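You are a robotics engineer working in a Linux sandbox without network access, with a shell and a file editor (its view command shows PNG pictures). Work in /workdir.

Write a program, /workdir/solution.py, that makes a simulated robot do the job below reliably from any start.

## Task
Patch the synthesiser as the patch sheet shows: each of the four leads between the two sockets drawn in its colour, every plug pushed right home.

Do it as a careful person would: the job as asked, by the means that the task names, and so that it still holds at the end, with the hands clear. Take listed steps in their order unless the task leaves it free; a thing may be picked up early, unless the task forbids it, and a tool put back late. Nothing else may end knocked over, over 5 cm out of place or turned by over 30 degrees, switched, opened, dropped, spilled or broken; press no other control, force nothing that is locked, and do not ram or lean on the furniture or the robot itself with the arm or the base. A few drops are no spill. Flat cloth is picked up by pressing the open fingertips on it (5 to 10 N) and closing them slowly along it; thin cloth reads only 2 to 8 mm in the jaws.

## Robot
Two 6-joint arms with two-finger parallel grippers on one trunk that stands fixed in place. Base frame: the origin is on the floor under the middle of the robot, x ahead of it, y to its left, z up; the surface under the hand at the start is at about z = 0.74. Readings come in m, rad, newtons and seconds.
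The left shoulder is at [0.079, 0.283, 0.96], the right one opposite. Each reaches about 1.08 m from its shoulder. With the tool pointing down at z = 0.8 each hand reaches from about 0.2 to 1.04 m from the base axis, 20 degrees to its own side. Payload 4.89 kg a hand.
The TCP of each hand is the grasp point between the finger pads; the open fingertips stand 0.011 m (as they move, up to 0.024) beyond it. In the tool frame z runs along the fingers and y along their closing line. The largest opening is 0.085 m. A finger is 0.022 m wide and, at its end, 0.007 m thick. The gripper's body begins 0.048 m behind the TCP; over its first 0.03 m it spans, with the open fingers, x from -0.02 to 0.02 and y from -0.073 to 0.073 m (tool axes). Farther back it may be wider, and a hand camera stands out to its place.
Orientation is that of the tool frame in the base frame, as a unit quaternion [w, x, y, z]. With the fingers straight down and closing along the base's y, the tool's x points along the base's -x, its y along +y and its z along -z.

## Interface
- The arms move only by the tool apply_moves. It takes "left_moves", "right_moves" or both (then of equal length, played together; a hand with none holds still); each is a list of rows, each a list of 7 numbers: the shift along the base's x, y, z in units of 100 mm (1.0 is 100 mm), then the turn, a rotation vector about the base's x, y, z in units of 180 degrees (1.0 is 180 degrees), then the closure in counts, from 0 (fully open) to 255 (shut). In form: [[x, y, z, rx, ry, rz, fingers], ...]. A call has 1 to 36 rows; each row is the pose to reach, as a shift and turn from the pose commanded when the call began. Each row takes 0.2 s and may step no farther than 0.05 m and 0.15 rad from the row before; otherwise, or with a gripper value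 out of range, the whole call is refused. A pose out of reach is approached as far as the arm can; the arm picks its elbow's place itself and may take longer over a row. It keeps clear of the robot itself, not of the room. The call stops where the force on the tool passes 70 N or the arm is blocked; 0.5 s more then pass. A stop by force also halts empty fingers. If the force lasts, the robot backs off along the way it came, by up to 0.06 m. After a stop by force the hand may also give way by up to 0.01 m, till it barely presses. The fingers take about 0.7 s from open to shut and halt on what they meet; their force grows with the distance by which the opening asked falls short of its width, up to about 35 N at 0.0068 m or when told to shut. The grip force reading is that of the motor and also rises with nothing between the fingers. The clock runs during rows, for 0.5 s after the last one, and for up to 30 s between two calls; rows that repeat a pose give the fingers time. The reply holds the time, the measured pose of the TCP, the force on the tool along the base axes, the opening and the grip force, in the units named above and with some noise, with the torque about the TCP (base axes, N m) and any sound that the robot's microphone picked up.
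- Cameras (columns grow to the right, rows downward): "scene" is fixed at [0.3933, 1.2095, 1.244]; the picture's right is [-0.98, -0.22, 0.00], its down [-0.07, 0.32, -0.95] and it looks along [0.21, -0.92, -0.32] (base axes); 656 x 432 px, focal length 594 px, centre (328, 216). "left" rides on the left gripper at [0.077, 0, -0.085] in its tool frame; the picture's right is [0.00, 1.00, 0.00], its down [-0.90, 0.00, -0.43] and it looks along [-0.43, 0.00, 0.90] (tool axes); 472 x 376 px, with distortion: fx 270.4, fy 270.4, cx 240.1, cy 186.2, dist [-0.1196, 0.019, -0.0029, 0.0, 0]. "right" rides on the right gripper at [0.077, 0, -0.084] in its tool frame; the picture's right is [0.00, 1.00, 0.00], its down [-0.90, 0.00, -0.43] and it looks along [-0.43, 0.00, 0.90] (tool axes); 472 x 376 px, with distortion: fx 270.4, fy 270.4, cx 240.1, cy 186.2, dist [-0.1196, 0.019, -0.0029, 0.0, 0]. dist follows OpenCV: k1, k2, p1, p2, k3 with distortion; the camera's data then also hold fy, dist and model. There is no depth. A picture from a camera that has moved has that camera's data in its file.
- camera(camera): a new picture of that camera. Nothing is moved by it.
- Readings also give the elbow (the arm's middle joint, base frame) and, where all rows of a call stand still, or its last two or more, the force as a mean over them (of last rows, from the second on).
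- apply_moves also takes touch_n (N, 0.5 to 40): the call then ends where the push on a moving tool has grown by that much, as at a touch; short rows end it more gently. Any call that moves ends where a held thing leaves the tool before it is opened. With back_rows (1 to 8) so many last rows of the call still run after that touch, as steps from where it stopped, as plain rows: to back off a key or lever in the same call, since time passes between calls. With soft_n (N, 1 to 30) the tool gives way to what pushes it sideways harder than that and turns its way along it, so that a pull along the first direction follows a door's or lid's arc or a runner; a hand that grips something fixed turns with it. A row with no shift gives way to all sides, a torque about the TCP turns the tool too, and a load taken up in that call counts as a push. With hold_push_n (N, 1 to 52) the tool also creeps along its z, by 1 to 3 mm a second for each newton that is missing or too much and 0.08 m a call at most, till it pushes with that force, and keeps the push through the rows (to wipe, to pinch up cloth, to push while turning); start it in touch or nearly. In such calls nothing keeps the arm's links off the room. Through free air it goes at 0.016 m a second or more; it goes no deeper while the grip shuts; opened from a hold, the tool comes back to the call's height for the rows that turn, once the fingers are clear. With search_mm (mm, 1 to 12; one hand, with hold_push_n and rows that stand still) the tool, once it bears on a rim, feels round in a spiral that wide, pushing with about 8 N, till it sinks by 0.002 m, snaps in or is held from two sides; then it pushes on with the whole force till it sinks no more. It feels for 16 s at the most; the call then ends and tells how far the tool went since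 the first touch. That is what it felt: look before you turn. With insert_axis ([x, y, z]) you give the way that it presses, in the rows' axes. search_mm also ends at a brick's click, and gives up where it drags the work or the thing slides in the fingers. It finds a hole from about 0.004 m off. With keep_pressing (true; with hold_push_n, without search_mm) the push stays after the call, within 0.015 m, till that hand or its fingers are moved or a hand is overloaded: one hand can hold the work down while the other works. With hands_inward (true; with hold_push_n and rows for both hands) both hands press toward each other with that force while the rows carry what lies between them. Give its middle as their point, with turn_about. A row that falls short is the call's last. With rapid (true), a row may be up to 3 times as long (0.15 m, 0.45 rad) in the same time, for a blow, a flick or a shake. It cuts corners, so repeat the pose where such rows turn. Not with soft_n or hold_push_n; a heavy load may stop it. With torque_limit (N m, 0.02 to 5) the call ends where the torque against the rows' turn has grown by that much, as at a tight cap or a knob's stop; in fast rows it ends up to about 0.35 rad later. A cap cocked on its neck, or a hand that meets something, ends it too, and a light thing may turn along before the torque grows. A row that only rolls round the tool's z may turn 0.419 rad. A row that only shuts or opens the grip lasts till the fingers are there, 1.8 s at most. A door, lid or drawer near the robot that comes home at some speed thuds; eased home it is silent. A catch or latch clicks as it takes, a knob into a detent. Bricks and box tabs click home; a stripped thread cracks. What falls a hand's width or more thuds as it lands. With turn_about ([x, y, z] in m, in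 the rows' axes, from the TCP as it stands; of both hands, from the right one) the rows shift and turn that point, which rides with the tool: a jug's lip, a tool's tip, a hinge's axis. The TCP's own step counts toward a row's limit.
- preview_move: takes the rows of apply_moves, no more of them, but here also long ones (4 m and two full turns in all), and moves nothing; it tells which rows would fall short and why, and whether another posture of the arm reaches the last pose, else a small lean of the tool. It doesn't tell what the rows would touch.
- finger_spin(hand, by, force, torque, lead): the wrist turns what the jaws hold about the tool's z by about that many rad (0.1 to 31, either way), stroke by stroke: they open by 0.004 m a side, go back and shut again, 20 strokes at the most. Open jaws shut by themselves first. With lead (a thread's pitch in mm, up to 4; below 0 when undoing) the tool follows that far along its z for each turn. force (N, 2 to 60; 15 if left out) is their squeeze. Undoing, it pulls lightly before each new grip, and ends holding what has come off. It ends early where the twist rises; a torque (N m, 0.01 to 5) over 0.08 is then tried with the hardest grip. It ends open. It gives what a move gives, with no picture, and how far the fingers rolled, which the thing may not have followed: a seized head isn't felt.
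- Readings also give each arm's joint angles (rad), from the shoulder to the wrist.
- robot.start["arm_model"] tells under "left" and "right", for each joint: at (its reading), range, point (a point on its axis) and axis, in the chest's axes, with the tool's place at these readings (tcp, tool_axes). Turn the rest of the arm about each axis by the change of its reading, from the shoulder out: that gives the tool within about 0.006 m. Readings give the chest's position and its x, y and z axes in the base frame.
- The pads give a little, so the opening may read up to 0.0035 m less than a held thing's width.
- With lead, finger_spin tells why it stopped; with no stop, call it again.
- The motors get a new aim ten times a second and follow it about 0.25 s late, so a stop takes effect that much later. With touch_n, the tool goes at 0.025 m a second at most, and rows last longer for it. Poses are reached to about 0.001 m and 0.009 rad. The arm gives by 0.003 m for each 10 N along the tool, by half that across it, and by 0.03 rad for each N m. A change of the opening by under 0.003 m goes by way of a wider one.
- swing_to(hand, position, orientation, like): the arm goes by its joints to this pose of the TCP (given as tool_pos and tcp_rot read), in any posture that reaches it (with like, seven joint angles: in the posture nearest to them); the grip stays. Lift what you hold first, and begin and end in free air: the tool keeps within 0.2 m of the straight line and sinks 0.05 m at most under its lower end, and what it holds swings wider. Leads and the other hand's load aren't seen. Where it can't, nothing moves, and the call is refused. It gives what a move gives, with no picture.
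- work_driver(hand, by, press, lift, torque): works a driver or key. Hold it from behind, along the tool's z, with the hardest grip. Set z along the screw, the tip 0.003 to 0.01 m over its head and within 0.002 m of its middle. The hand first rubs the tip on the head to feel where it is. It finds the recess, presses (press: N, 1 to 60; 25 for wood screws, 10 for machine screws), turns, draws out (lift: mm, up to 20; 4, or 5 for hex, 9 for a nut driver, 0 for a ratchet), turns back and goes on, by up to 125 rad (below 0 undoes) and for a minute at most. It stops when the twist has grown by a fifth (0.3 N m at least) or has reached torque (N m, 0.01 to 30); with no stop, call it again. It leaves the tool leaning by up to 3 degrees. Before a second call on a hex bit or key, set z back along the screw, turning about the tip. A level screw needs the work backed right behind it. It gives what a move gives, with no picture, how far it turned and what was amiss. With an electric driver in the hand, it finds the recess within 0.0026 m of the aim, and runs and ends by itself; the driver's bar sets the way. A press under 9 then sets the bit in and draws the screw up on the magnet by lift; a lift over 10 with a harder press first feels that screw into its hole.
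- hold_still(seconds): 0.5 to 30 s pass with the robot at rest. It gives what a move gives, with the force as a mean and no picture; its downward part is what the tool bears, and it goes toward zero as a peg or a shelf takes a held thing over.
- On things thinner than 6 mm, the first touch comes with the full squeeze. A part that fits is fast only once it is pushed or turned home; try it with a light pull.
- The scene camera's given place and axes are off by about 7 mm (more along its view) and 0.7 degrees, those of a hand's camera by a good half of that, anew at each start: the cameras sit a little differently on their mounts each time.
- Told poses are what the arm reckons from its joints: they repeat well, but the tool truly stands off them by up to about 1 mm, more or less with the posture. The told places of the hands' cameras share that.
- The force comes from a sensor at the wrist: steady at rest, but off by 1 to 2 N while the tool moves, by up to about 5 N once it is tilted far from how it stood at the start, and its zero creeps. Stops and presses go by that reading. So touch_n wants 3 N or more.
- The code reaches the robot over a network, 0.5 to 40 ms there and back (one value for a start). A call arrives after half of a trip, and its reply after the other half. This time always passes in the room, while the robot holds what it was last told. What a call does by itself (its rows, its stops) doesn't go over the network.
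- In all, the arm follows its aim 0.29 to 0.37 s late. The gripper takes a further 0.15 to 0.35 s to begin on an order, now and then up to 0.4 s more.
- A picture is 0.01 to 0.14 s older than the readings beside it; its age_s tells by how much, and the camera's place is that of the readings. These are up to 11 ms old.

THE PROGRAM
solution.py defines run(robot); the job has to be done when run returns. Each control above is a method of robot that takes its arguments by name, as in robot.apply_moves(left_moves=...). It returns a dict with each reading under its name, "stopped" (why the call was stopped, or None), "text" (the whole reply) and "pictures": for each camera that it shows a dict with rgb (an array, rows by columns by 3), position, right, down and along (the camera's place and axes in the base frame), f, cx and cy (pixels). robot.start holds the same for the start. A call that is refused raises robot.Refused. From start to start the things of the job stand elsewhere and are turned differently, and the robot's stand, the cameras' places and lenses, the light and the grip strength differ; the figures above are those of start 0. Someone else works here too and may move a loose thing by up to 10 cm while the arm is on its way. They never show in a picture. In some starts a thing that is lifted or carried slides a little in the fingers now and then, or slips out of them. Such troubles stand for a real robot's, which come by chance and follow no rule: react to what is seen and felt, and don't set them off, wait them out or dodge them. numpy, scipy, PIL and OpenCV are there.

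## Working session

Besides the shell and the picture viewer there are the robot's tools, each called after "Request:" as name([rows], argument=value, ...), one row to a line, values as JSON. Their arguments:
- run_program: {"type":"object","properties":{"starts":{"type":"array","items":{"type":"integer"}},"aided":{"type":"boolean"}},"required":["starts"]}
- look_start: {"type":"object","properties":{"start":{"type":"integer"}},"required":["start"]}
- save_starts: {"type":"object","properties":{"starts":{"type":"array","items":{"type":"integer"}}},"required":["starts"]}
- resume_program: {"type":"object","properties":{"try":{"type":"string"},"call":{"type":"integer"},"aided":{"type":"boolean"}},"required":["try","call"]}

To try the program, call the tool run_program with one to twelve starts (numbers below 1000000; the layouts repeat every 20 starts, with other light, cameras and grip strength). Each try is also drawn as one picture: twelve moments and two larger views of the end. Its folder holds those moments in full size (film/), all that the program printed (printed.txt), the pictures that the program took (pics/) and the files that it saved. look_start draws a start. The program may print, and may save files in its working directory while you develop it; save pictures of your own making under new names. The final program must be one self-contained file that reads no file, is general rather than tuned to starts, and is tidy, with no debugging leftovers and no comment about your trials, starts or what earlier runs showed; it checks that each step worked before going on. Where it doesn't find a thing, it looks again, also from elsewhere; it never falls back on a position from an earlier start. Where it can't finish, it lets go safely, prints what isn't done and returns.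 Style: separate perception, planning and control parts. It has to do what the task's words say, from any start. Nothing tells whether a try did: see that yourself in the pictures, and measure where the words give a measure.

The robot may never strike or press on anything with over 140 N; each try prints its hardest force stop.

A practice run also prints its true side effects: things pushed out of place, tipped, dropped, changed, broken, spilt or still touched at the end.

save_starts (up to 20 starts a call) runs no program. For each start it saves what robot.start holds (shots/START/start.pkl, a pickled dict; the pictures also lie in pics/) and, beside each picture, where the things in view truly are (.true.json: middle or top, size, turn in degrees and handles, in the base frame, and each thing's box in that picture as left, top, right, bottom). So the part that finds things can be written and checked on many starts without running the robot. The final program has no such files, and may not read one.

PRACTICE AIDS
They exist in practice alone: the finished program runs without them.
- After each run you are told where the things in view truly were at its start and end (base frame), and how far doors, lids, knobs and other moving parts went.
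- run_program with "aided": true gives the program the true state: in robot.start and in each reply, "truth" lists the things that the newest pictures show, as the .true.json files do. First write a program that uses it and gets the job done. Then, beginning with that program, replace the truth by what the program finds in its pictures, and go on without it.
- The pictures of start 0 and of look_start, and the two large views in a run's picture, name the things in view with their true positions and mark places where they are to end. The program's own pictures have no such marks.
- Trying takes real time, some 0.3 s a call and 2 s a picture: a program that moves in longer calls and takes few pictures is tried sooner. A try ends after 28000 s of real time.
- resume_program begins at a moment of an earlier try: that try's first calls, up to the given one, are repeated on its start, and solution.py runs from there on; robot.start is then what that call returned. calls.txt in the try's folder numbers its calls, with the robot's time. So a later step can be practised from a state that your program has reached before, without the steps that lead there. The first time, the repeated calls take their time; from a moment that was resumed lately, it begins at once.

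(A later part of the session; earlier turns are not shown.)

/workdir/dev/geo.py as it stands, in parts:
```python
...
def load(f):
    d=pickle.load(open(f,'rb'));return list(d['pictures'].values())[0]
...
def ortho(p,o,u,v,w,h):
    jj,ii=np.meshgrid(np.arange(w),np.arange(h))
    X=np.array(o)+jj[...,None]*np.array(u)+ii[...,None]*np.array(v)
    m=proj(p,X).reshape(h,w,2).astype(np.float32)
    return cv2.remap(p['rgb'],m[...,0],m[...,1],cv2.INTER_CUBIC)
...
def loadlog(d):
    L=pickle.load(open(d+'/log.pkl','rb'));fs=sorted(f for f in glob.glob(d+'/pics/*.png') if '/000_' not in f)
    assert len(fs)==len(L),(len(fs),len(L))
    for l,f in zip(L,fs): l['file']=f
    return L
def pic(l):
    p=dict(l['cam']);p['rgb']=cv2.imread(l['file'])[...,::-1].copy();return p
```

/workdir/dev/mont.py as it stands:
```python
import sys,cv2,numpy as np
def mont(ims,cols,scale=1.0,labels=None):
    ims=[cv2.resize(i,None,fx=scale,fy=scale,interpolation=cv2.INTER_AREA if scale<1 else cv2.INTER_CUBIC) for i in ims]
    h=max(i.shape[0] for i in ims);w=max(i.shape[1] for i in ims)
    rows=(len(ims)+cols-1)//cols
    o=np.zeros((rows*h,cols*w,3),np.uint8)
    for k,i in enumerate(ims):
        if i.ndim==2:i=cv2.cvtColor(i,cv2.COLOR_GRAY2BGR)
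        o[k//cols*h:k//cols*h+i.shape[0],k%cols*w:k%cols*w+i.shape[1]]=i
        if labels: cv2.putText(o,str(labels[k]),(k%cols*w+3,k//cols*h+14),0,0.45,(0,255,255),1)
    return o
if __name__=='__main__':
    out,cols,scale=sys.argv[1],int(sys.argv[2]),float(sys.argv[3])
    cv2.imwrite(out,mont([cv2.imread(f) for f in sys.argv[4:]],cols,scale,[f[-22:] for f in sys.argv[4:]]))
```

View /workdir/tmp/a.png

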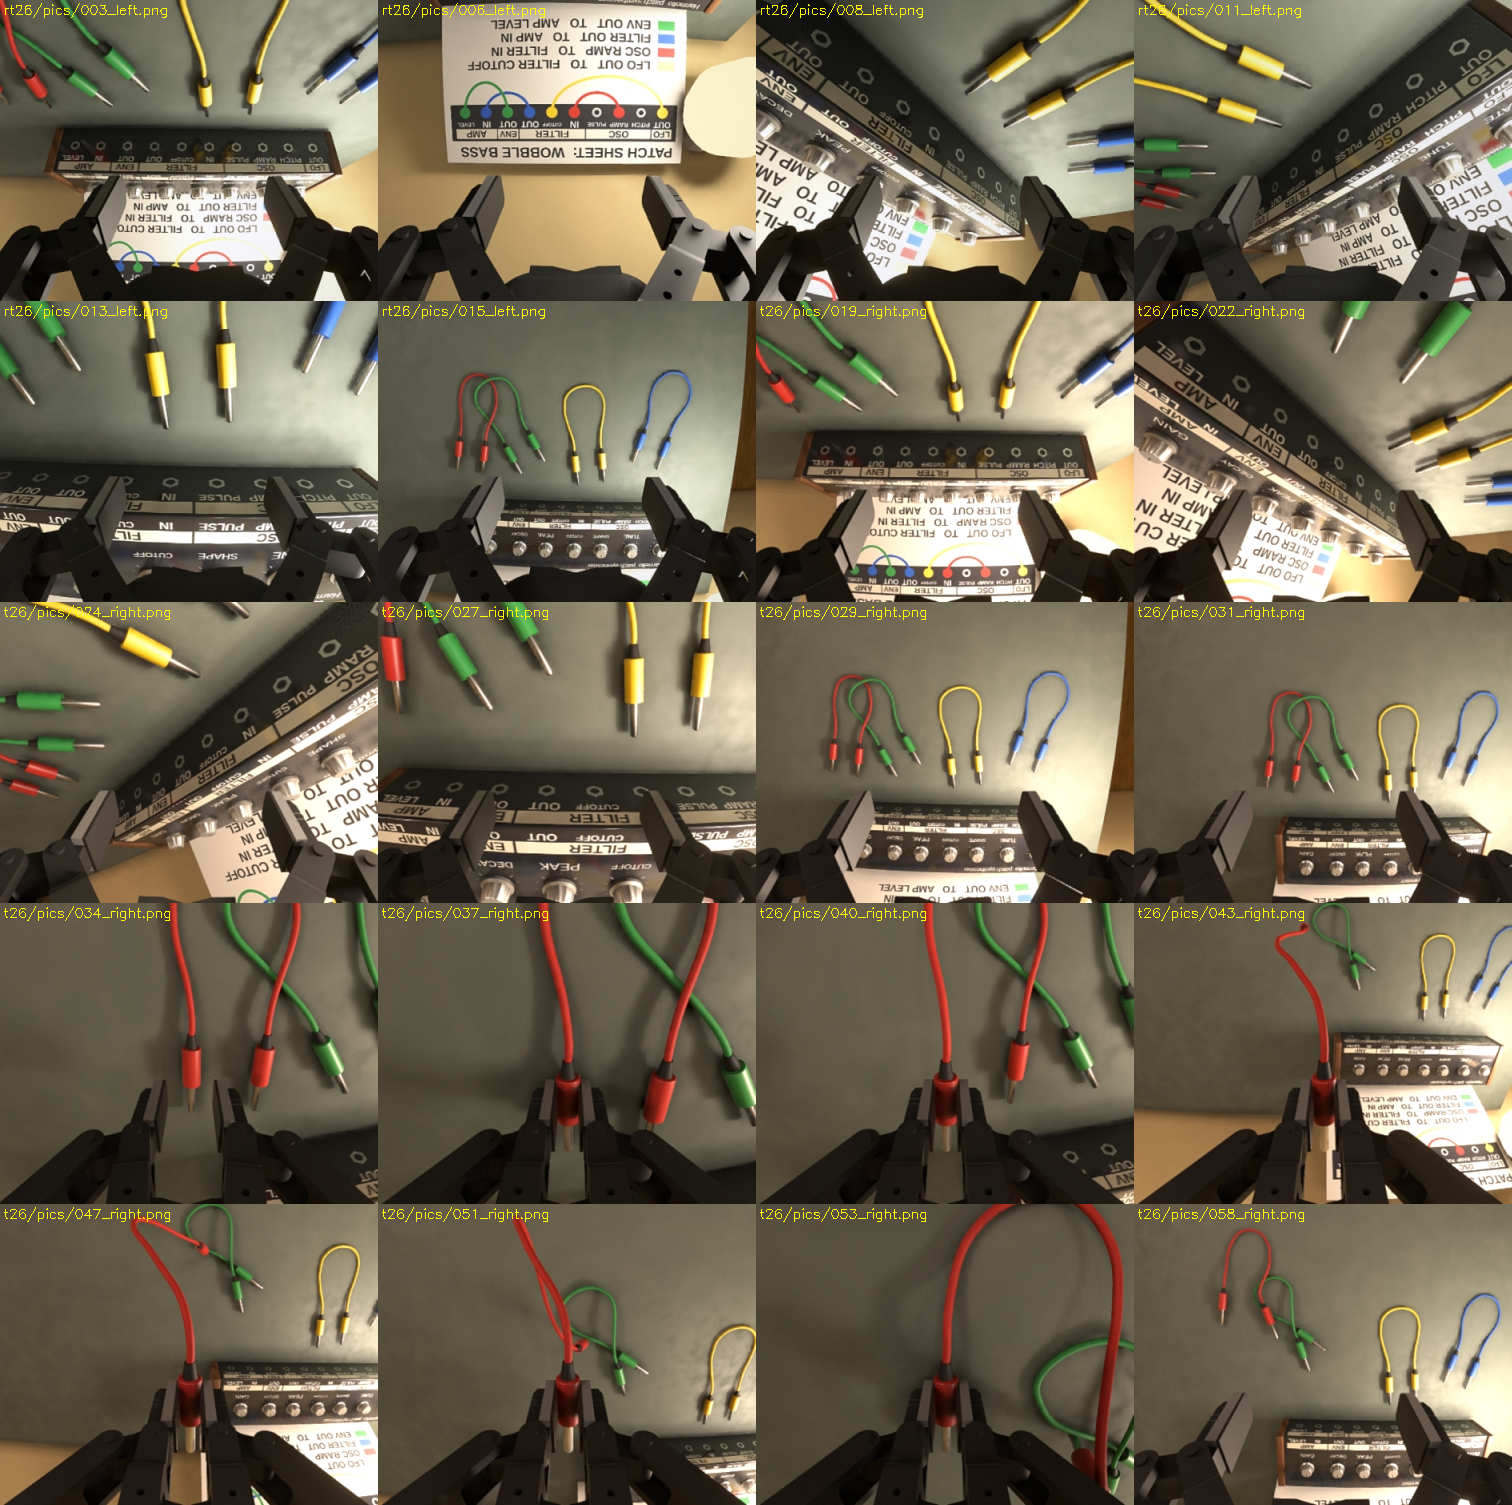

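View /workdir/runs/006_start2/film.png

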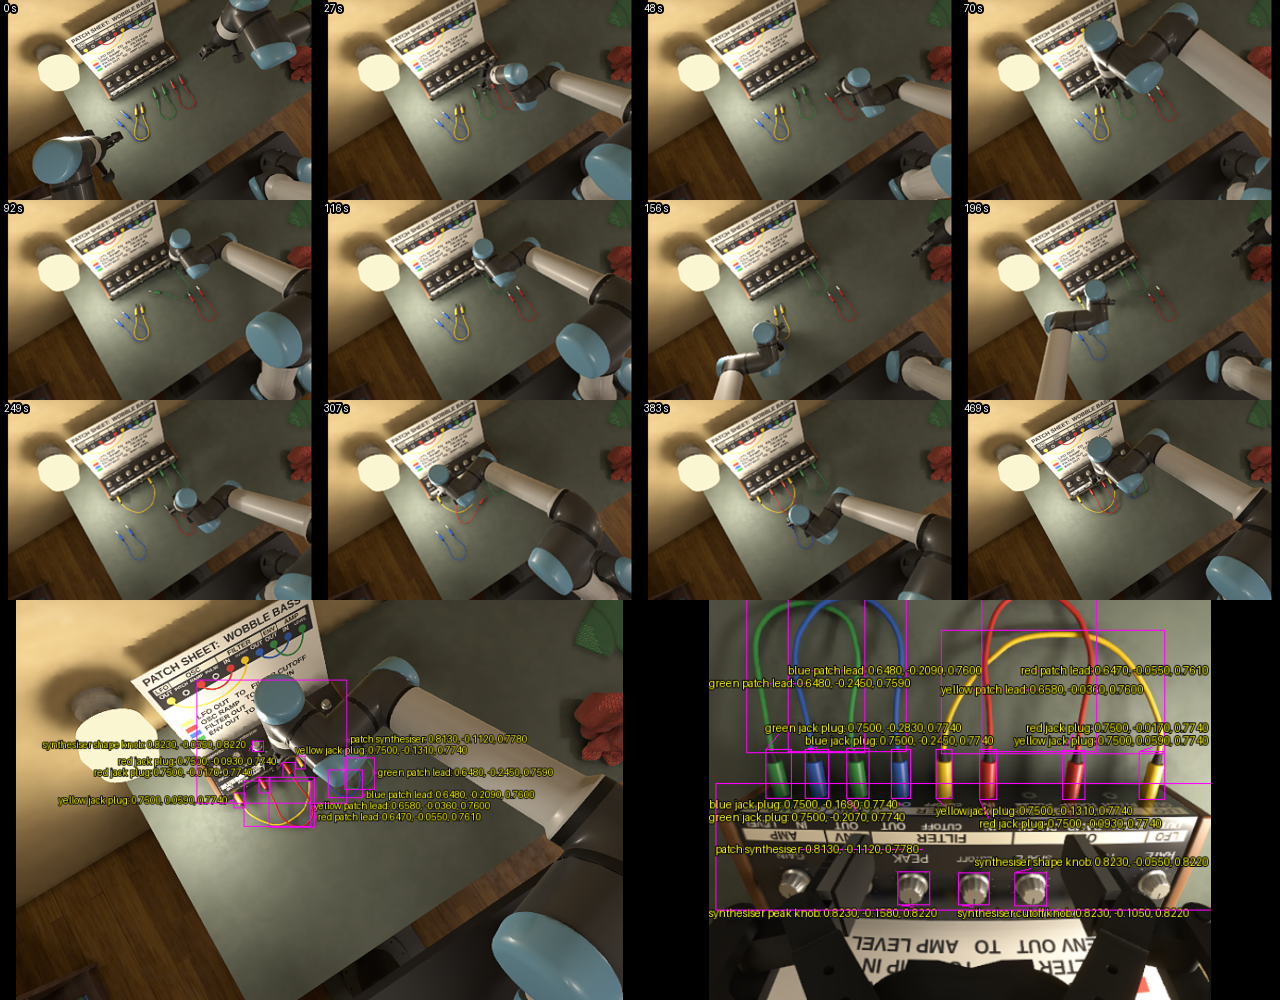

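```bash
cd /workdir && cat > tmp/t.py <<'E'
import sys;sys.path.insert(0,'dev')
from geo import *;from mont import mont
ims=[]
def hd(a):return np.array([np.cos(np.radians(a)),np.sin(np.radians(a)),0])
for run in ['007_start26','007_start104','006_start12']:
    L=loadlog('runs/'+run)
    t=[t for l in L[:6] for t in l['truth'] if t['name']=='patch synthesiser'][0]
    a=t['yaw']+90;c=np.array(t['centre'])-hd(a)*.06;c[2]=.774
    for i in [0,2,3,4,7]:
        p=pic(L[i]);s=.0003
        im=ortho(p,c+hd(a+90)*.215+[0,0,.018],-hd(a+90)*s,[0,0,-s],1433,100)
        ims.append(np.clip(im[...,::-1]*2.0,0,255).astype(np.uint8))
print(t, L[0]['cam'])
cv2.imwrite('tmp/a.png',mont(ims,1))
E
python tmp/t.py
```

```text
{'name': 'patch synthesiser', 'centre': [0.873, 0.086, 0.778], 'size': [0.42, 0.115, 0.077], 'yaw': -92.0, 'tilt': 0, 'foot_top_z': [0.74, 0.817]} {'position': array([0.5518, 0.0861, 0.8943]), 'right': array([-0.0019,  1.    , -0.0025]), 'down': array([0.4157, 0.0031, 0.9095]), 'along': array([ 9.095e-01,  6.000e-04, -4.157e-01]), 'f': 270.4, 'cx': 240.1, 'cy': 186.2, 'fy': 270.4, 'dist': array([-0.1196,  0.019 , -0.0029,  0.    ,  0.    ]), 'model': 'radial', 'age_s': 0.034}
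```

View /workdir/tmp/a.png

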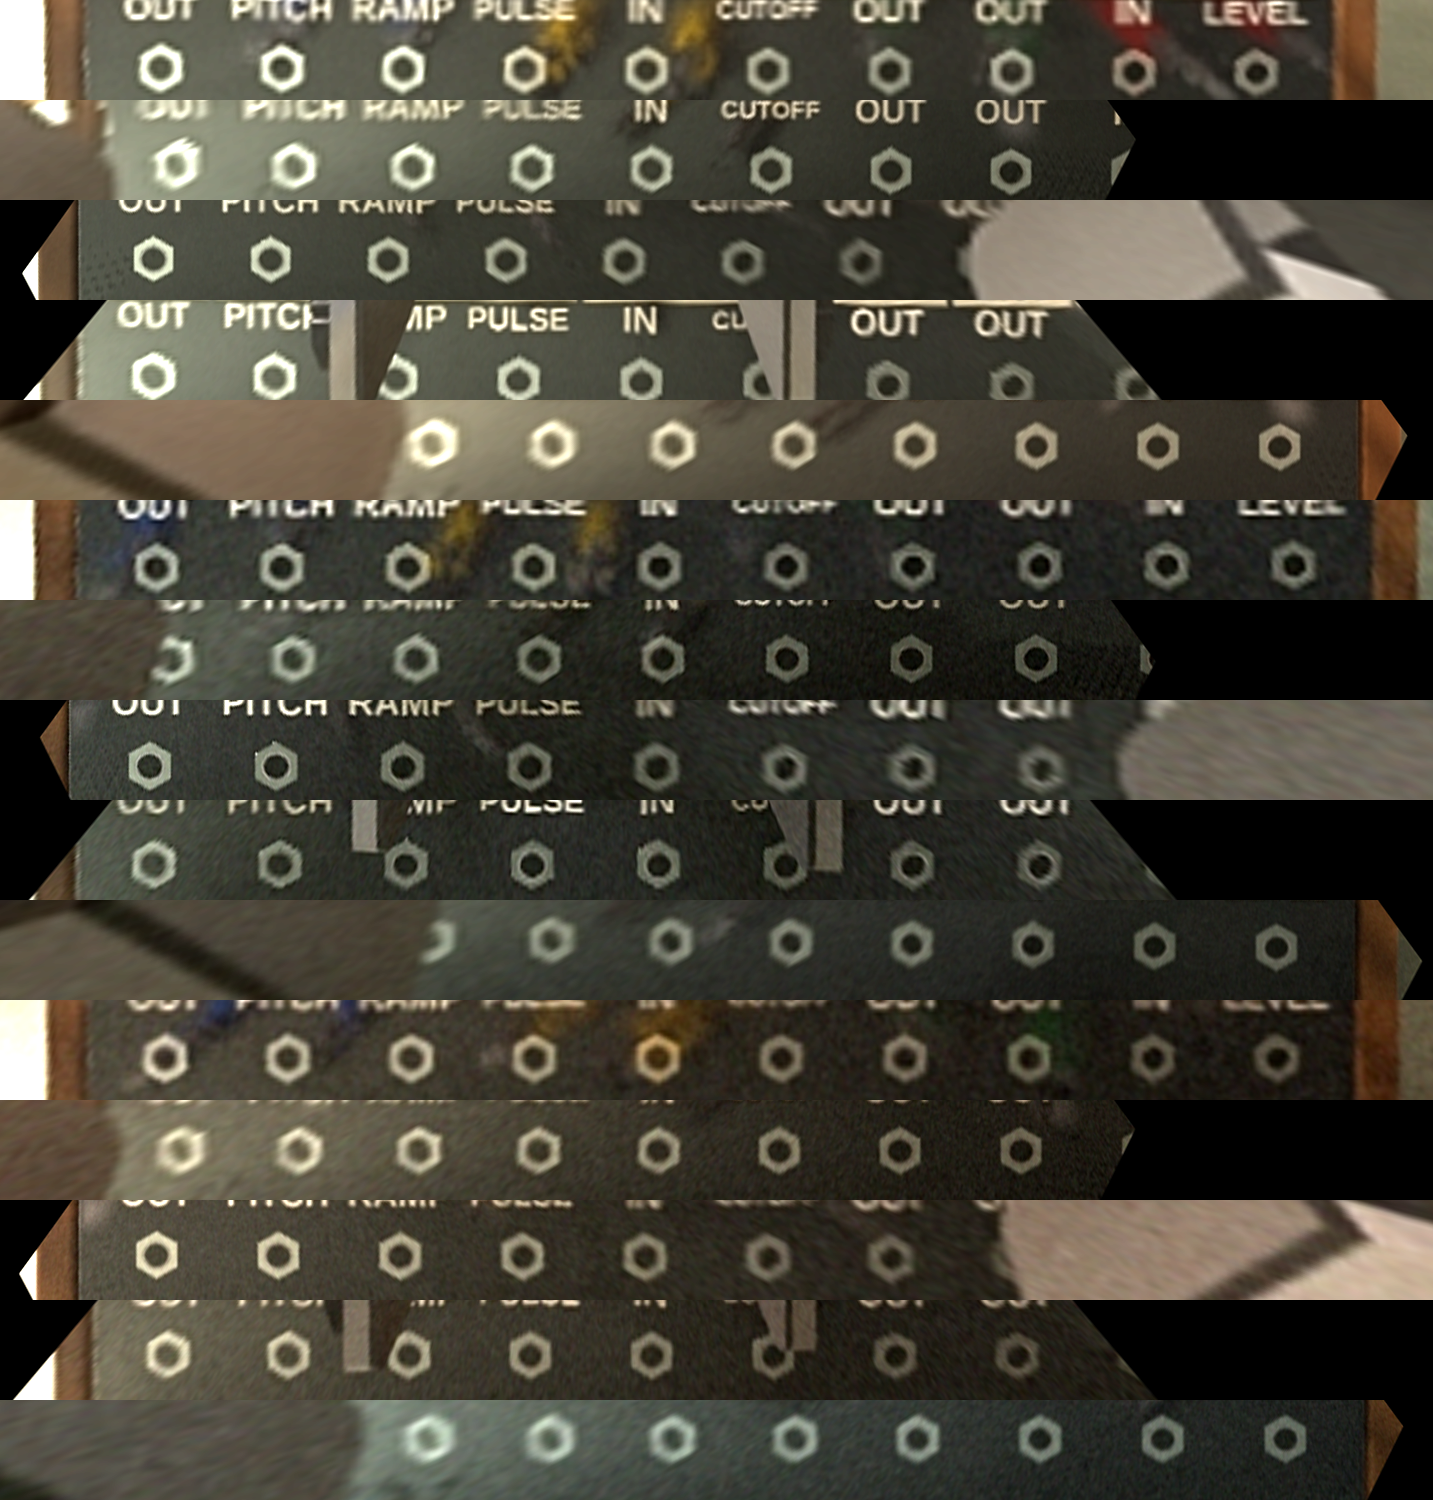

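```bash
mkdir -p /workdir/src && cd /workdir && cat > src/a_head.py <<'E'
"""Patch the synthesiser as its patch sheet shows.

Perception finds the row of sockets, reads the sheet and maps the leads with the hand cameras.
Planning picks the next lead to patch, or to carry to a better place first.
Control grips, carries and inserts the plugs, and checks each step by sight and by force.
Lengths are in metres, angles in degrees and forces in newtons; places are in the base frame.
"""
import itertools
from dataclasses import dataclass, field, replace

import cv2
import numpy as np
from scipy import ndimage, sparse
from scipy.optimize import least_squares
from scipy.sparse.csgraph import dijkstra
from scipy.spatial.distance import cdist
from scipy.spatial.transform import Rotation

TABLE_Z = 0.74
UP = np.array([0.0, 0.0, 1.0])

SOCKETS = 10
SOCKET_PITCH = 0.038
SOCKET_Z = TABLE_Z + 0.034
NUT_RADIUS = 0.0066
HOLE_RADIUS = 0.0034
SYNTH_HALF_WIDTH = 0.21
SYNTH_DEPTH = 0.115

# A plug along its axis, from the middle of its coloured barrel: black boot, barrel, metal shaft.
BARREL_RADIUS = 0.007
BARREL_HALF = 0.016
BOOT_END = -0.026
SHAFT_END = 0.046
SHAFT_RADIUS = 0.0032
LYING_Z = TABLE_Z + BARREL_RADIUS
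CABLE_LENGTH = 0.28

HUES = {"red": 3.0, "yellow": 48.0, "green": 135.0, "blue": 222.0}


def direction(heading, tilt=0.0):
    """Unit vector with this heading about z, raised by tilt."""
    heading, tilt = np.radians([heading, tilt])
    return np.array([np.cos(heading) * np.cos(tilt), np.sin(heading) * np.cos(tilt), np.sin(tilt)])


def heading_of(vector):
    return float(np.degrees(np.arctan2(vector[1], vector[0])))


def wrap(angle):
    return (angle + 180.0) % 360.0 - 180.0


def at_height(point, z):
    return np.array([point[0], point[1], z])


@dataclass(frozen=True)
class Panel:
    """The synthesiser's front: the middle of its row of sockets, and the heading into them."""
    x: float
    y: float
    heading: float

    @property
    def inward(self):
        return direction(self.heading)

    @property
    def leftward(self):
        return direction(self.heading + 90.0)

    def point(self, out, left, z):
        """The place(s) so far out from the panel and to the left of its middle, at height z."""
        out, left, z = (np.asarray(value, float)[..., None] for value in (out, left, z))
        return [self.x, self.y, 0.0] - out * self.inward + left * self.leftward + z * UP

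    def local(self, points):
        """How far out from the panel and to the left of its middle the points lie."""
        offset = np.asarray(points)[..., :2] - [self.x, self.y]
        return np.stack([-offset @ self.inward[:2], offset @ self.leftward[:2]], axis=-1)

    def socket(self, index):
        return self.point(0.0, socket_left(index), SOCKET_Z)


def socket_left(index):
    """Sockets are counted from the left, as the robot sees them."""
    return ((SOCKETS - 1) / 2 - np.asarray(index)) * SOCKET_PITCH


def nearest_socket(left):
    return int(np.clip(round((SOCKETS - 1) / 2 - left / SOCKET_PITCH), 0, SOCKETS - 1))


@dataclass(frozen=True, eq=False)
class Plug:
    """A plug, by the middle of its barrel and the way that its shaft points."""
    colour: str
    centre: np.ndarray
    heading: float
    tilt: float = 0.0

    def point(self, ahead, left=0.0):
        ahead, left = (np.asarray(value, float)[..., None] for value in (ahead, left))
        return (self.centre + ahead * direction(self.heading, self.tilt)
                + left * direction(self.heading + 90.0))


E
cat > src/b_see.py <<'E'
# ------------------------------------------------------------------------------------------------
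# Perception
# ------------------------------------------------------------------------------------------------

class Picture:
    """A hand camera's picture. mount is that camera's shift and turn from its told place."""

    def __init__(self, data, mount):
        self.rgb = np.asarray(data["rgb"], np.float32)
        self.focal = np.array([data["f"], data.get("fy", data["f"])])
        self.middle = np.array([data["cx"], data["cy"]])
        self.distortion = np.array(data.get("dist", np.zeros(5)), float)
        self.told_position = np.array(data["position"], float)
        self.told_axes = np.array([data["right"], data["down"], data["along"]], float)
        self.set_mount(mount)

    def set_mount(self, mount):
        self.position = self.told_position + mount[:3] @ self.told_axes
        self.axes = Rotation.from_rotvec(mount[3:]).as_matrix() @ self.told_axes

    def project(self, points):
        """Pixels of the points; those far outside the view land outside the picture."""
        seen = (np.asarray(points) - self.position) @ self.axes.T
        x, y = np.moveaxis(np.clip(seen[..., :2] / np.maximum(seen[..., 2:], 1e-6), -2, 2), -1, 0)
        k1, k2, p1, p2, k3 = self.distortion
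        r = x * x + y * y
        gain = 1 + r * (k1 + r * (k2 + r * k3))
        bent = np.stack([x * gain + 2 * p1 * x * y + p2 * (r + 2 * x * x),
                         y * gain + 2 * p2 * x * y + p1 * (r + 2 * y * y)], axis=-1)
        return bent * self.focal + self.middle

    def to_level(self, points, z):
        """Where the lines of sight through the points meet the level z."""
        rays = np.asarray(points) - self.position
        return self.position + rays * (z - self.position[2]) / rays[..., 2:]

    def sample(self, grid, image=None):
        """The picture, or an image of its size, as it shows on a grid of points."""
        pixels = self.project(grid).astype(np.float32)
        return cv2.remap(self.rgb if image is None else image, pixels, None, cv2.INTER_LINEAR)


def match_round(image, profile, radius, least, ignore=0.0):
    """Sub-pixel (row, column) and score of the spots that look like a round pattern.

    profile gives the pattern's brightness at a distance in pixels from its middle."""
    span = np.arange(-radius, radius + 1)
    pattern = profile(np.hypot(*np.meshgrid(span, span))).astype(np.float32)
    score = cv2.matchTemplate(image, cv2.GaussianBlur(pattern, (0, 0), 1.2), cv2.TM_CCOEFF_NORMED)
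    tops = (score == ndimage.maximum_filter(score, radius)) & (score > least)
    spots = []
    for row, column in np.argwhere(tops[1:-1, 1:-1]) + 1:
        lines = np.array([score[row - 1:row + 2, column], score[row, column - 1:column + 2]])
        curve = 2 * lines[:, 1] - lines[:, 0] - lines[:, 2]
        if curve.min() > 0:
            place = (lines[:, 2] - lines[:, 0]) / (2 * curve) + [row, column] + radius
            spots.append([*place, score[row, column]])
    return np.array(sorted(spots, key=lambda spot: -spot[2])[:60]).reshape(-1, 3)


def find_nuts(picture, panel, half_width=0.25, half_height=0.03):
    """Where the nuts of empty sockets show on the plane of the panel."""
    step = 0.0005
    left = np.arange(-half_width, half_width, step)
    z = SOCKET_Z + np.arange(-half_height, half_height, step)
    face = picture.sample(panel.point(0.0, left[None, :], z[:, None])).mean(axis=2)
    spots = match_round(face, lambda r: (r > HOLE_RADIUS / step) & (r < NUT_RADIUS / step),
                        round(1.25 * NUT_RADIUS / step), 0.72)
    return panel.point(0.0, left[0] + spots[:, 1] * step, z[0] + spots[:, 0] * step)


def find_row(points, least_pitch, most_pitch):
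    """The most points that stand evenly spaced on a line, as {place in the row: point's index}.

    The points have to be sorted along the row. Places may be empty, but not the first."""
    best = {}
    for first, last in itertools.combinations(range(len(points)), 2):
        offsets = points - points[first]
        length = np.linalg.norm(offsets[last])
        for gaps in range(1, SOCKETS):
            if least_pitch < length / gaps < most_pitch:
                places = np.clip(np.round(offsets @ offsets[last] / length ** 2 * gaps), 0, gaps)
                miss = np.linalg.norm(offsets - np.outer(places / gaps, offsets[last]), axis=1)
                row = {int(places[i]): i for i in np.flatnonzero(miss < 0.11 * length / gaps)}
                if len(row) > len(best):
                    best = row
    return best


def fit_panel(marks, guess):
    """The panel whose sockets lie on the marks; None unless both ends of the row are among them."""
    marks = marks[np.argsort(-guess.local(marks)[:, 1]), :2]
    row = find_row(marks, 0.88 * SOCKET_PITCH, 1.12 * SOCKET_PITCH)
    if len(row) < SOCKETS - 3 or SOCKETS - 1 not in row:
        return None
    leftward, middle = np.polyfit(socket_left(list(row)), marks[list(row.values())], 1)
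    return Panel(*middle, heading_of(leftward) - 90.0)


def find_panel(picture, guess, plugs=()):
    """Look for the row of sockets near a guess. plugs may stand for the sockets that they hide."""
    fronts = np.reshape([plug.point(BARREL_HALF) for plug in plugs], (-1, 3))
    for out in (0.0, 0.05, -0.05, 0.1, -0.1):
        plane = Panel(*guess.point(out, 0.0, 0.0)[:2], guess.heading)
        nuts = find_nuts(picture, plane, half_width=0.4, half_height=0.06)
        panel = fit_panel(np.vstack([picture.to_level(nuts, SOCKET_Z), fronts]), plane)
        if panel:
            return panel
    return None


def sight_sockets(picture, panel, slack=0.014):
    """The empty sockets that the picture shows about where expected, as {index: pixel}."""
    sighted = {}
    for nut in find_nuts(picture, panel):
        index = nearest_socket(panel.local(nut)[1])
        if np.linalg.norm(nut - panel.socket(index)) < slack:
            sighted.setdefault(index, picture.project(nut))
    return sighted


def calibrate(pictures, panel):
    """The camera's mount and the panel that fit the sockets in all pictures; None if none do."""
    sightings = [(picture, sight_sockets(picture, panel)) for picture in pictures]
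    if min(len(sighted) for _, sighted in sightings) < 3:
        return None
    mount_spread = np.array([0.004] * 3 + [0.007] * 3)
    pixel_spread = 0.3

    def errors(values):
        misses = [values[:6] / mount_spread]
        for picture, sighted in sightings:
            picture.set_mount(values[:6])
            expected = picture.project(Panel(*values[6:]).socket(list(sighted)))
            misses.append((expected - list(sighted.values())).ravel() / pixel_spread)
        return np.concatenate(misses)

    fit = least_squares(errors, [0.0] * 6 + [panel.x, panel.y, panel.heading], loss="soft_l1",
                        x_scale="jac")
    if np.percentile(np.abs(fit.fun[6:]), 85) * pixel_spread > 1.0:
        return None
    return fit.x[:6], Panel(*fit.x[6:]), fit


def hue_and_saturation(rgb):
    hsv = cv2.cvtColor(np.atleast_3d(rgb).astype(np.float32), cv2.COLOR_RGB2HSV)
    return hsv[..., 0], hsv[..., 1]


def read_sheet(picture, panel):
    """The two sockets that the sheet draws in each colour; None if it can't be read.

    The sheet stands behind the synthesiser and draws the sockets as bright dots on a dark strip."""
    step = 0.001
    left = np.arange(0.3, -0.3, -step)
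    z = TABLE_Z + np.arange(0.1, 0.38, step)
    sheet = picture.sample(panel.point(-0.22, left[None, :], z[:, None]))
    bright = sheet.max(axis=2)
    for radius in (9, 7, 11):
        spots = match_round(bright, lambda r: r < radius, radius + 4, 0.45)
        spots = spots[np.argsort(spots[:, 1]), :2]
        row = find_row(spots, 2.6 * radius, 5.5 * radius)
        if SOCKETS - 1 not in row or len(row) < 2 * len(HUES):
            continue
        line = np.polyfit(list(row), spots[list(row.values())], 1)
        dots = np.round(np.outer(range(SOCKETS), line[0]) + line[1]).astype(int)
        around = sheet[max(dots[:, 0].min() - 5 * radius, 0):dots[:, 0].max() + 5 * radius,
                       dots[0, 1]:dots[-1, 1]]
        paper = np.percentile(around.reshape(-1, 3), 85, axis=0)
        inks = cv2.blur(sheet, (radius, radius))[dots[:, 0], dots[:, 1]] / paper
        hue, saturation = (value[0] for value in hue_and_saturation(inks[None]))
        patch = {colour: [] for colour in HUES}
        for index in np.sort(np.argsort(-saturation)[:2 * len(HUES)]):
            colour = min(HUES, key=lambda name: abs(wrap(hue[index] - HUES[name])))
            if saturation[index] > 0.25:
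                patch[colour].append(int(index))
        print(radius, len(row), np.round(hue), np.round(saturation, 2))
        if all(len(sockets) == 2 for sockets in patch.values()):
            return patch
    return None


E
cat > dev/lib.py <<'E'
import sys,glob,types,numpy as np,cv2,pickle,time
sys.path.insert(0,'/workdir/dev')
from geo import loadlog,pic
from mont import mont
np.set_printoptions(suppress=True,linewidth=200,precision=4)
src=''.join(open(f).read() for f in sorted(glob.glob('/workdir/src/*.py')))
open('/workdir/dev/cur.py','w').write(src)
import cur as S
RUNS=sorted(glob.glob('/workdir/runs/00[67]_*'))
def true_panel(L):
    t=[t for l in L for t in l['truth'] if t['name']=='patch synthesiser'][0]
    a=t['yaw']+90;c=np.array(t['centre'])-S.direction(a)*.0575
    return S.Panel(c[0],c[1],a)
def bgr(im,g=1): return np.ascontiguousarray(np.clip(im[...,::-1]*g,0,255).astype(np.uint8))
E
cat > tmp/t.py <<'E'
import sys;sys.path.insert(0,'dev')
from lib import *
M={}
for run in RUNS:
    L=loadlog(run);tp=true_panel(L[:6]);print(run[-12:],np.round([tp.x,tp.y,tp.heading],4))
    for side,idx in (('left',[0,2,3,4]),('right',[6,7,8,9])):
        ps=[S.Picture(pic(L[i]),np.zeros(6)) for i in idx];t0=time.time()
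        p=S.find_panel(ps[0],S.Panel(.76,.02,0))
        if p is None: print('  NONE');continue
        r=S.calibrate(ps,p)
        if r is None: print('  NOCAL');continue
        m,q,fit=r;M[run,side]=(m,(q.x,q.y,q.heading))
        print('  ',side[0],np.round([(p.x-tp.x)*1e3,(p.y-tp.y)*1e3],1),'->',np.round([(q.x-tp.x)*1e3,(q.y-tp.y)*1e3,q.heading],2),'mount',np.round(m*1e3,1),'n',len(fit.fun)//2-3,'rms %.2f max %.2f'%(.3*np.std(fit.fun[6:]),.3*abs(fit.fun[6:]).max()),'%.1fs'%(time.time()-t0))
        if side=='left':
            r=S.read_sheet(S.Picture(pic(L[1]),m),q)
            if r!={'red':[2,4],'yellow':[0,5],'green':[7,9],'blue':[6,8]}:print('SHEET',r)
pickle.dump(M,open('tmp/mounts.pkl','wb'))
E
python tmp/t.py
```

```text
s/006_start1 [0.7105 0.02   0.    ]
   l [-0.9 -3.4] -> [-1.41  0.23  0.08] mount [ 1.  -0.4 -1.2  0.1 -7.6 -0.6] n 34 rms 0.27 max 0.82 0.2s
9 10 [ 59. 235.   3. 251.   2.  49. 223. 130. 224. 131.] [0.52 0.05 0.69 0.04 0.71 0.81 0.71 0.57 0.72 0.57]
   r [-2.2 -5.6] -> [-0.2  -1.08  0.04] mount [ 3.8  2.5  1.4 -5.7 -2.4  0.3] n 33 rms 0.76 max 5.41 0.2s
/006_start12 [ 0.8155  0.088  -2.    ]
   l [-1.1 -0.9] -> [-0.01  1.16 -2.03] mount [ 0.2 -0.1 -4.7  2.1 -5.   0.6] n 33 rms 0.18 max 0.68 0.2s
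9 10 [ 55. 336.   3. 351.   3.  49. 223. 128. 223. 127.] [0.59 0.02 0.68 0.03 0.72 0.79 0.69 0.56 0.7  0.56]
   r [ 7.4 -1. ] -> [ 0.6   0.   -2.55] mount [ 2.9 -1.9  1.  -2.6  7.1 -5.7] n 32 rms 1.17 max 8.59 0.2s
s/006_start2 [ 0.7555 -0.112   0.    ]
   l [-3.8  3.8] -> [-0.61 -0.4   0.07] mount [-5.4 -0.1 -4.4  4.5 -3.  -1. ] n 32 rms 0.19 max 0.41 0.1s
9 10 [ 64. 235.   3. 247.   2.  49. 223. 131. 223. 131.] [0.44 0.05 0.69 0.04 0.71 0.81 0.71 0.57 0.72 0.57]
   r [-8.3  1.2] -> [ 1.36 -0.44 -0.1 ] mount [-0.4  3.9 -5.8  0.8  3.7 -0.1] n 27 rms 0.21 max 0.83 0.1s
s/006_start6 [ 0.8105 -0.06   -1.    ]
   l [-5.3  0.8] -> [-0.03  0.33 -1.18] mount [-3.5 -0.7 -6.4  9.7 -8.8  0.8] n 33 rms 3.41 max 27.20 0.1s
9 10 [ 52. 218.   2. 221.   2.  50. 223. 135. 223. 134.] [0.78 0.08 0.68 0.09 0.7  0.8  0.73 0.59 0.74 0.59]
   r [11.6 -4.7] -> [ 0.41  0.92 -1.38] mount [ 4.  -3.7 -4.  -3.  -2.3 -5.1] n 27 rms 0.25 max 0.93 0.2s
007_start104 [0.7555 0.055  2.    ]
   l [-6.4 -2.3] -> [-1.9  -0.07  1.54] mount [ 1.4  0.7 -1.   4.1 -1.1 -5.5] n 34 rms 1.58 max 13.07 0.2s
9 10 [ 54. 223.   2. 216.   2.  50. 223. 134. 224. 133.] [0.69 0.07 0.69 0.08 0.71 0.82 0.73 0.58 0.73 0.59]
   r [ 8.3 -0.3] -> [ 0.39 -0.27  1.29] mount [ 1.4 -1.2 -2.8 -6.8  4.6 -2.4] n 32 rms 4.00 max 25.11 0.1s
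007_start207 [0.7565 0.101  2.    ]
  NONE
  NOCAL
/007_start23 [ 0.8146 -0.048  -3.    ]
   l [-8.1  0.9] -> [-0.72 -0.11 -2.33] mount [-2.7  1.6 -3.7  5.5 -4.7  4.3] n 32 rms 0.19 max 0.61 0.3s
9 10 [ 58.   8.   4.  15.   4.  49. 223. 126. 223. 125.] [0.55 0.04 0.66 0.06 0.73 0.76 0.67 0.55 0.68 0.54]
   r [-0.3 -3.9] -> [-0.75  0.4  -2.46] mount [ 1.8 -0.1  3.  -0.6 -7.9  3.7] n 34 rms 0.94 max 7.43 0.3s
/007_start25 [ 0.7085 -0.008   2.    ]
   l [-5.8 -5.4] -> [-0.89  0.82  1.97] mount [ 3.9  1.1 -4.4  3.9 -6.5 -4.1] n 31 rms 0.16 max 0.71 0.2s
9 10 [ 63. 225.   3. 239.   3.  49. 223. 131. 223. 131.] [0.48 0.06 0.66 0.03 0.7  0.8  0.71 0.57 0.71 0.57]
   r [-2.1  2.6] -> [-0.74 -0.91  2.05] mount [-3.4 -0.7 -2.8  4.2 -2.3 11.8] n 34 rms 1.02 max 8.36 0.2s
/007_start26 [ 0.8105 -0.06   -1.    ]
   l [-8.7  3.1] -> [ 0.89  1.78 -1.14] mount [-1.8  5.  -9.7 -2.6 -0.9  2.8] n 26 rms 0.24 max 0.89 0.3s
9 10 [ 55. 324.   3. 346.   3.  49. 223. 129. 223. 128.] [0.58 0.02 0.67 0.02 0.72 0.79 0.69 0.56 0.7  0.56]
   r [ 3.3 -1.3] -> [-0.5  -0.6  -1.36] mount [ 2.  -2.3 -3.2  2.3  4.3  1.1] n 34 rms 1.46 max 10.22 0.2s
007_start308 [0.8105 0.142  1.    ]
   l [-0.9  1.2] -> [-1.61 -1.19  1.22] mount [-0.5 -1.3  9.6  3.3  5.1  2.4] n 33 rms 1.43 max 8.92 0.1s
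9 10 [ 65. 255.   3. 284.   2.  48. 224. 131. 224. 131.] [0.4  0.04 0.68 0.03 0.72 0.81 0.71 0.56 0.71 0.56]
   r [ 6.  -0.2] -> [ 0.33 -1.55  1.29] mount [-2.7 -4.1  5.8  6.9 -4.5  1.3] n 34 rms 1.38 max 9.84 0.3s
/007_start32 [ 0.8155  0.088  -2.    ]
   l [-0.6  1.7] -> [-0.26  0.45 -1.99] mount [-2.3  2.3 -0.3 -7.6 -3.4  0.8] n 34 rms 2.14 max 13.45 0.3s
9 10 [ 56. 327.   3. 329.   3.  49. 222. 129. 223. 131.] [0.56 0.02 0.66 0.02 0.71 0.78 0.7  0.57 0.71 0.57]
   r [-5.2  3.3] -> [-0.18  0.93 -2.13] mount [-3.  -0.1  1.1  7.8 -3.   5.7] n 34 rms 1.52 max 11.01 0.3s
/007_start36 [0.7185 0.02   0.    ]
   l [-10.8  -1.3] -> [-0.86  0.03  0.5 ] mount [ 0.9  1.8 -0.7  8.4 -1.8  2.6] n 29 rms 2.07 max 15.85 0.2s
9 10 [ 52. 221.   2. 221.   2.  50. 223. 133. 223. 131.] [0.8  0.07 0.69 0.07 0.71 0.82 0.74 0.6  0.74 0.59]
   r [1.1 1.3] -> [-0.28 -0.48  0.26] mount [ 2.3 -2.1 -0.9  5.2 12.8 -1.7] n 34 rms 2.05 max 16.94 0.2s
```

```bash
cd /workdir && cat > tmp/t2.py <<'E'
import sys;sys.path.insert(0,'dev')
from lib import *
ims=[]
for run,idx in [('007_start207',[0,2,3,4,6,7,8,9]),('006_start6',[0,2,3,4]),('007_start104',[7,8,9])]:
    L=loadlog('runs/'+run);tp=true_panel(L[:6])
    for i in idx:
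        p=S.Picture(pic(L[i]),np.zeros(6))
        step=.0005;left=np.arange(-.25,.25,step);z=.774+np.arange(-.02,.02,step)
        im=p.sample(tp.point(0,left[None],z[:,None]))
        sp=S.match_round(im.mean(2),lambda r:(r>S.HOLE_RADIUS/step)&(r<S.NUT_RADIUS/step),16,.5)
        o=bgr(im,2)
        for r,c,s in sp: cv2.putText(o,'%d'%(s*100),(int(c)+14,int(r)),0,.4,(0,255,255),1);cv2.circle(o,(int(c),int(r)),1,(0,0,255))
        ims.append(o)
cv2.imwrite('tmp/a.png',mont(ims,1))
E
python tmp/t2.py
```

```text
(no output)
```

View /workdir/tmp/a.png

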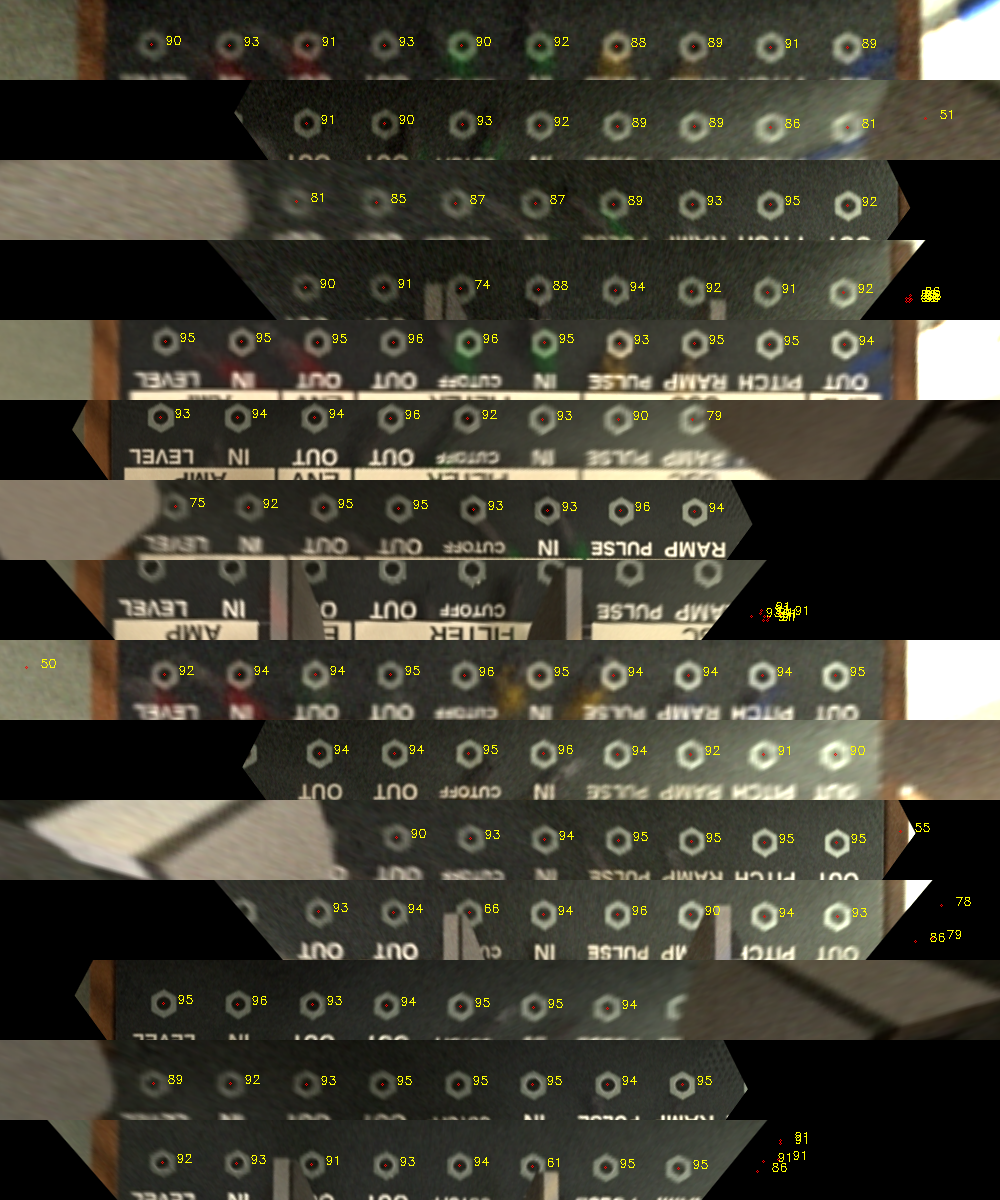

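```bash
cd /workdir && python - <<'E'
import re
s=open('src/b_see.py').read()
s=s.replace('''def match_round(image, profile, radius, least, ignore=0.0):''','''def match_round(image, profile, radius, least):''')
s=s.replace('''    score = cv2.matchTemplate(image, cv2.GaussianBlur(pattern, (0, 0), 1.2), cv2.TM_CCOEFF_NORMED)
''','''    pattern = cv2.GaussianBlur(pattern, (0, 0), 1.2)
    pattern = (pattern - pattern.mean()) / pattern.std()
    variance = cv2.blur(image ** 2, pattern.shape) - cv2.blur(image, pattern.shape) ** 2
    score = cv2.filter2D(image, -1, pattern / pattern.size) / np.sqrt(np.maximum(variance, 2.0))
''')
s=s.replace("+ [row, column] + radius\n","+ [row, column]\n")
s=s.replace("half_width=0.25, half_height=0.03","half_width=0.25, half_height=0.035")
s=s.replace('''def sight_sockets(picture, panel, slack=0.014):''','''def sight_sockets(picture, panel):''')
s=s.replace('''        index = nearest_socket(panel.local(nut)[1])
        if np.linalg.norm(nut - panel.socket(index)) < slack:
''','''        left = panel.local(nut)[1]
        index = nearest_socket(left)
        if abs(left - socket_left(index)) < 0.42 * SOCKET_PITCH:
''')
open('src/b_see.py','w').write(s)
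E
python tmp/t.py | grep -v '^9 10' | cut -c1-150 | awk 'NR<=21'
cat > tmp/t2.py <<'E'
import sys;sys.path.insert(0,'dev')
from lib import *
M=pickle.load(open('tmp/mounts.pkl','rb'))
ims=[]
for run in RUNS:
    L=loadlog(run)
    for i in [5 if len(ims)%4 else 10]:
        l=L[i];p=S.Picture(pic(l),M[run,l['side']][0])
        rgb=p.rgb[:260]
        h,s=S.hue_and_saturation(rgb);v=rgb.max(2)
        m=(s<.35)&(v>50)&(v<240);w=np.median(rgb[m]/rgb[m].mean(1,keepdims=True),0)
        h,s=S.hue_and_saturation(rgb/w)
        print(run[-10:],np.round(w,2),[(c,int(np.median(S.wrap(h[k]-H))+H),round(float(np.percentile(s[k],70)),2)) for c,H in S.HUES.items() for k in [(abs(S.wrap(h-H))<(12 if c in('red','yellow') else 30))&(s>.45)&(v>50)]])
        ims+=[bgr(rgb/w),bgr(np.dstack([s*255]*3))]
cv2.imwrite('tmp/a.png',mont(ims,4,.8))
E
python tmp/t2.py
```

```text
s/006_start1 [0.7105 0.02   0.    ]
   l [-0.9 -3.4] -> [-1.41  0.23  0.08] mount [ 1.  -0.4 -1.2  0.1 -7.6 -0.6] n 34 rms 0.27 max 0.82 0.3s
   r [-2.2 -5.6] -> [-0.1  -1.05 -0.05] mount [ 3.9  2.4  1.4 -5.3 -2.  -0.2] n 32 rms 0.21 max 0.57 0.3s
/006_start12 [ 0.8155  0.088  -2.    ]
   l [-1.1 -0.9] -> [-0.01  1.16 -2.03] mount [ 0.2 -0.1 -4.7  2.1 -5.   0.6] n 33 rms 0.18 max 0.68 0.3s
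   r [ 7.4 -1. ] -> [ 0.54  0.02 -2.47] mount [ 2.7 -1.8  0.9 -3.   6.  -5.2] n 32 rms 0.23 max 0.92 0.3s
s/006_start2 [ 0.7555 -0.112   0.    ]
   l [-3.8  3.8] -> [-0.61 -0.4   0.07] mount [-5.4 -0.1 -4.4  4.5 -3.  -1. ] n 32 rms 0.19 max 0.41 0.2s
   r [-8.3  1.2] -> [ 1.39 -0.4  -0.13] mount [-0.3  3.9 -5.8  0.8  3.8 -0.3] n 29 rms 0.21 max 0.80 0.2s
s/006_start6 [ 0.8105 -0.06   -1.    ]
   l [-5.3  0.8] -> [-0.07  0.34 -1.24] mount [-3.4 -0.6 -6.6  9.3 -8.   0.4] n 32 rms 0.32 max 1.16 0.2s
   r [11.6 -4.7] -> [ 0.44  0.92 -1.43] mount [ 4.1 -3.6 -4.  -3.2 -1.9 -5.3] n 29 rms 0.26 max 0.97 0.2s
007_start104 [0.7555 0.055  2.    ]
   l [-6.4 -2.3] -> [-1.87 -0.08  1.54] mount [ 1.4  0.6 -1.   4.4 -1.1 -5.8] n 34 rms 0.16 max 0.68 0.2s
   r [ 8.3 -0.3] -> [ 0.33 -0.27  1.36] mount [ 1.2 -1.  -2.9 -7.8  4.  -2.4] n 31 rms 0.14 max 0.37 0.2s
007_start207 [0.7565 0.101  2.    ]
   l [6.7 0.5] -> [-0.59  1.02  1.68] mount [ 0.4 -1.5  5.5 -4.9 -0.1  2.1] n 31 rms 0.13 max 0.40 0.2s
11 10 [218.   2. 220.   2.  50. 223. 133. 223. 134. 211.] [0.09 0.68 0.09 0.69 0.79 0.72 0.58 0.73 0.58 0.  ]
SHEET None
  NOCAL
/007_start23 [ 0.8146 -0.048  -3.    ]
006_start1 [1.1  1.05 0.85] [('red', 1, 0.63), ('yellow', 44, 0.67), ('green', 128, 0.49), ('blue', 225, 0.62)]
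06_start12 [1.12 1.04 0.83] [('red', 2, 0.66), ('yellow', 43, 0.67), ('green', 131, 0.52), ('blue', 226, 0.61)]
006_start2 [1.09 1.06 0.85] [('red', 1, 0.63), ('yellow', 44, 0.65), ('green', 127, 0.53), ('blue', 226, 0.61)]
006_start6 [1.04 1.06 0.9 ] [('red', 0, 0.61), ('yellow', 43, 0.63), ('green', 131, 0.51), ('blue', 225, 0.6)]
7_start104 [1.03 1.07 0.9 ] [('red', 0, 0.64), ('yellow', 42, 0.64), ('green', 131, 0.51), ('blue', 226, 0.61)]
7_start207 [1.05 1.07 0.88] [('red', 1, 0.63), ('yellow', 41, 0.69), ('green', 124, 0.53), ('blue', 227, 0.54)]
07_start23 [1.11 1.06 0.83] [('red', 1, 0.64), ('yellow', 46, 0.68), ('green', 127, 0.53), ('blue', 225, 0.63)]
07_start25 [1.04 1.06 0.89] [('red', 0, 0.63), ('yellow', 43, 0.61), ('green', 132, 0.5), ('blue', 226, 0.59)]
07_start26 [1.12 1.04 0.84] [('red', 1, 0.62), ('yellow', 46, 0.62), ('green', 133, 0.52), ('blue', 225, 0.6)]
7_start308 [1.06 1.06 0.88] [('red', 1, 0.66), ('yellow', 44, 0.7), ('green', 127, 0.52), ('blue', 225, 0.62)]
07_start32 [1.05 1.06 0.89] [('red', 1, 0.65), ('yellow', 46, 0.64), ('green', 131, 0.51), ('blue', 223, 0.61)]
07_start36 [1.04 1.07 0.89] [('red', 1, 0.65), ('yellow', 44, 0.67), ('green', 129, 0.52), ('blue', 225, 0.66)]
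```

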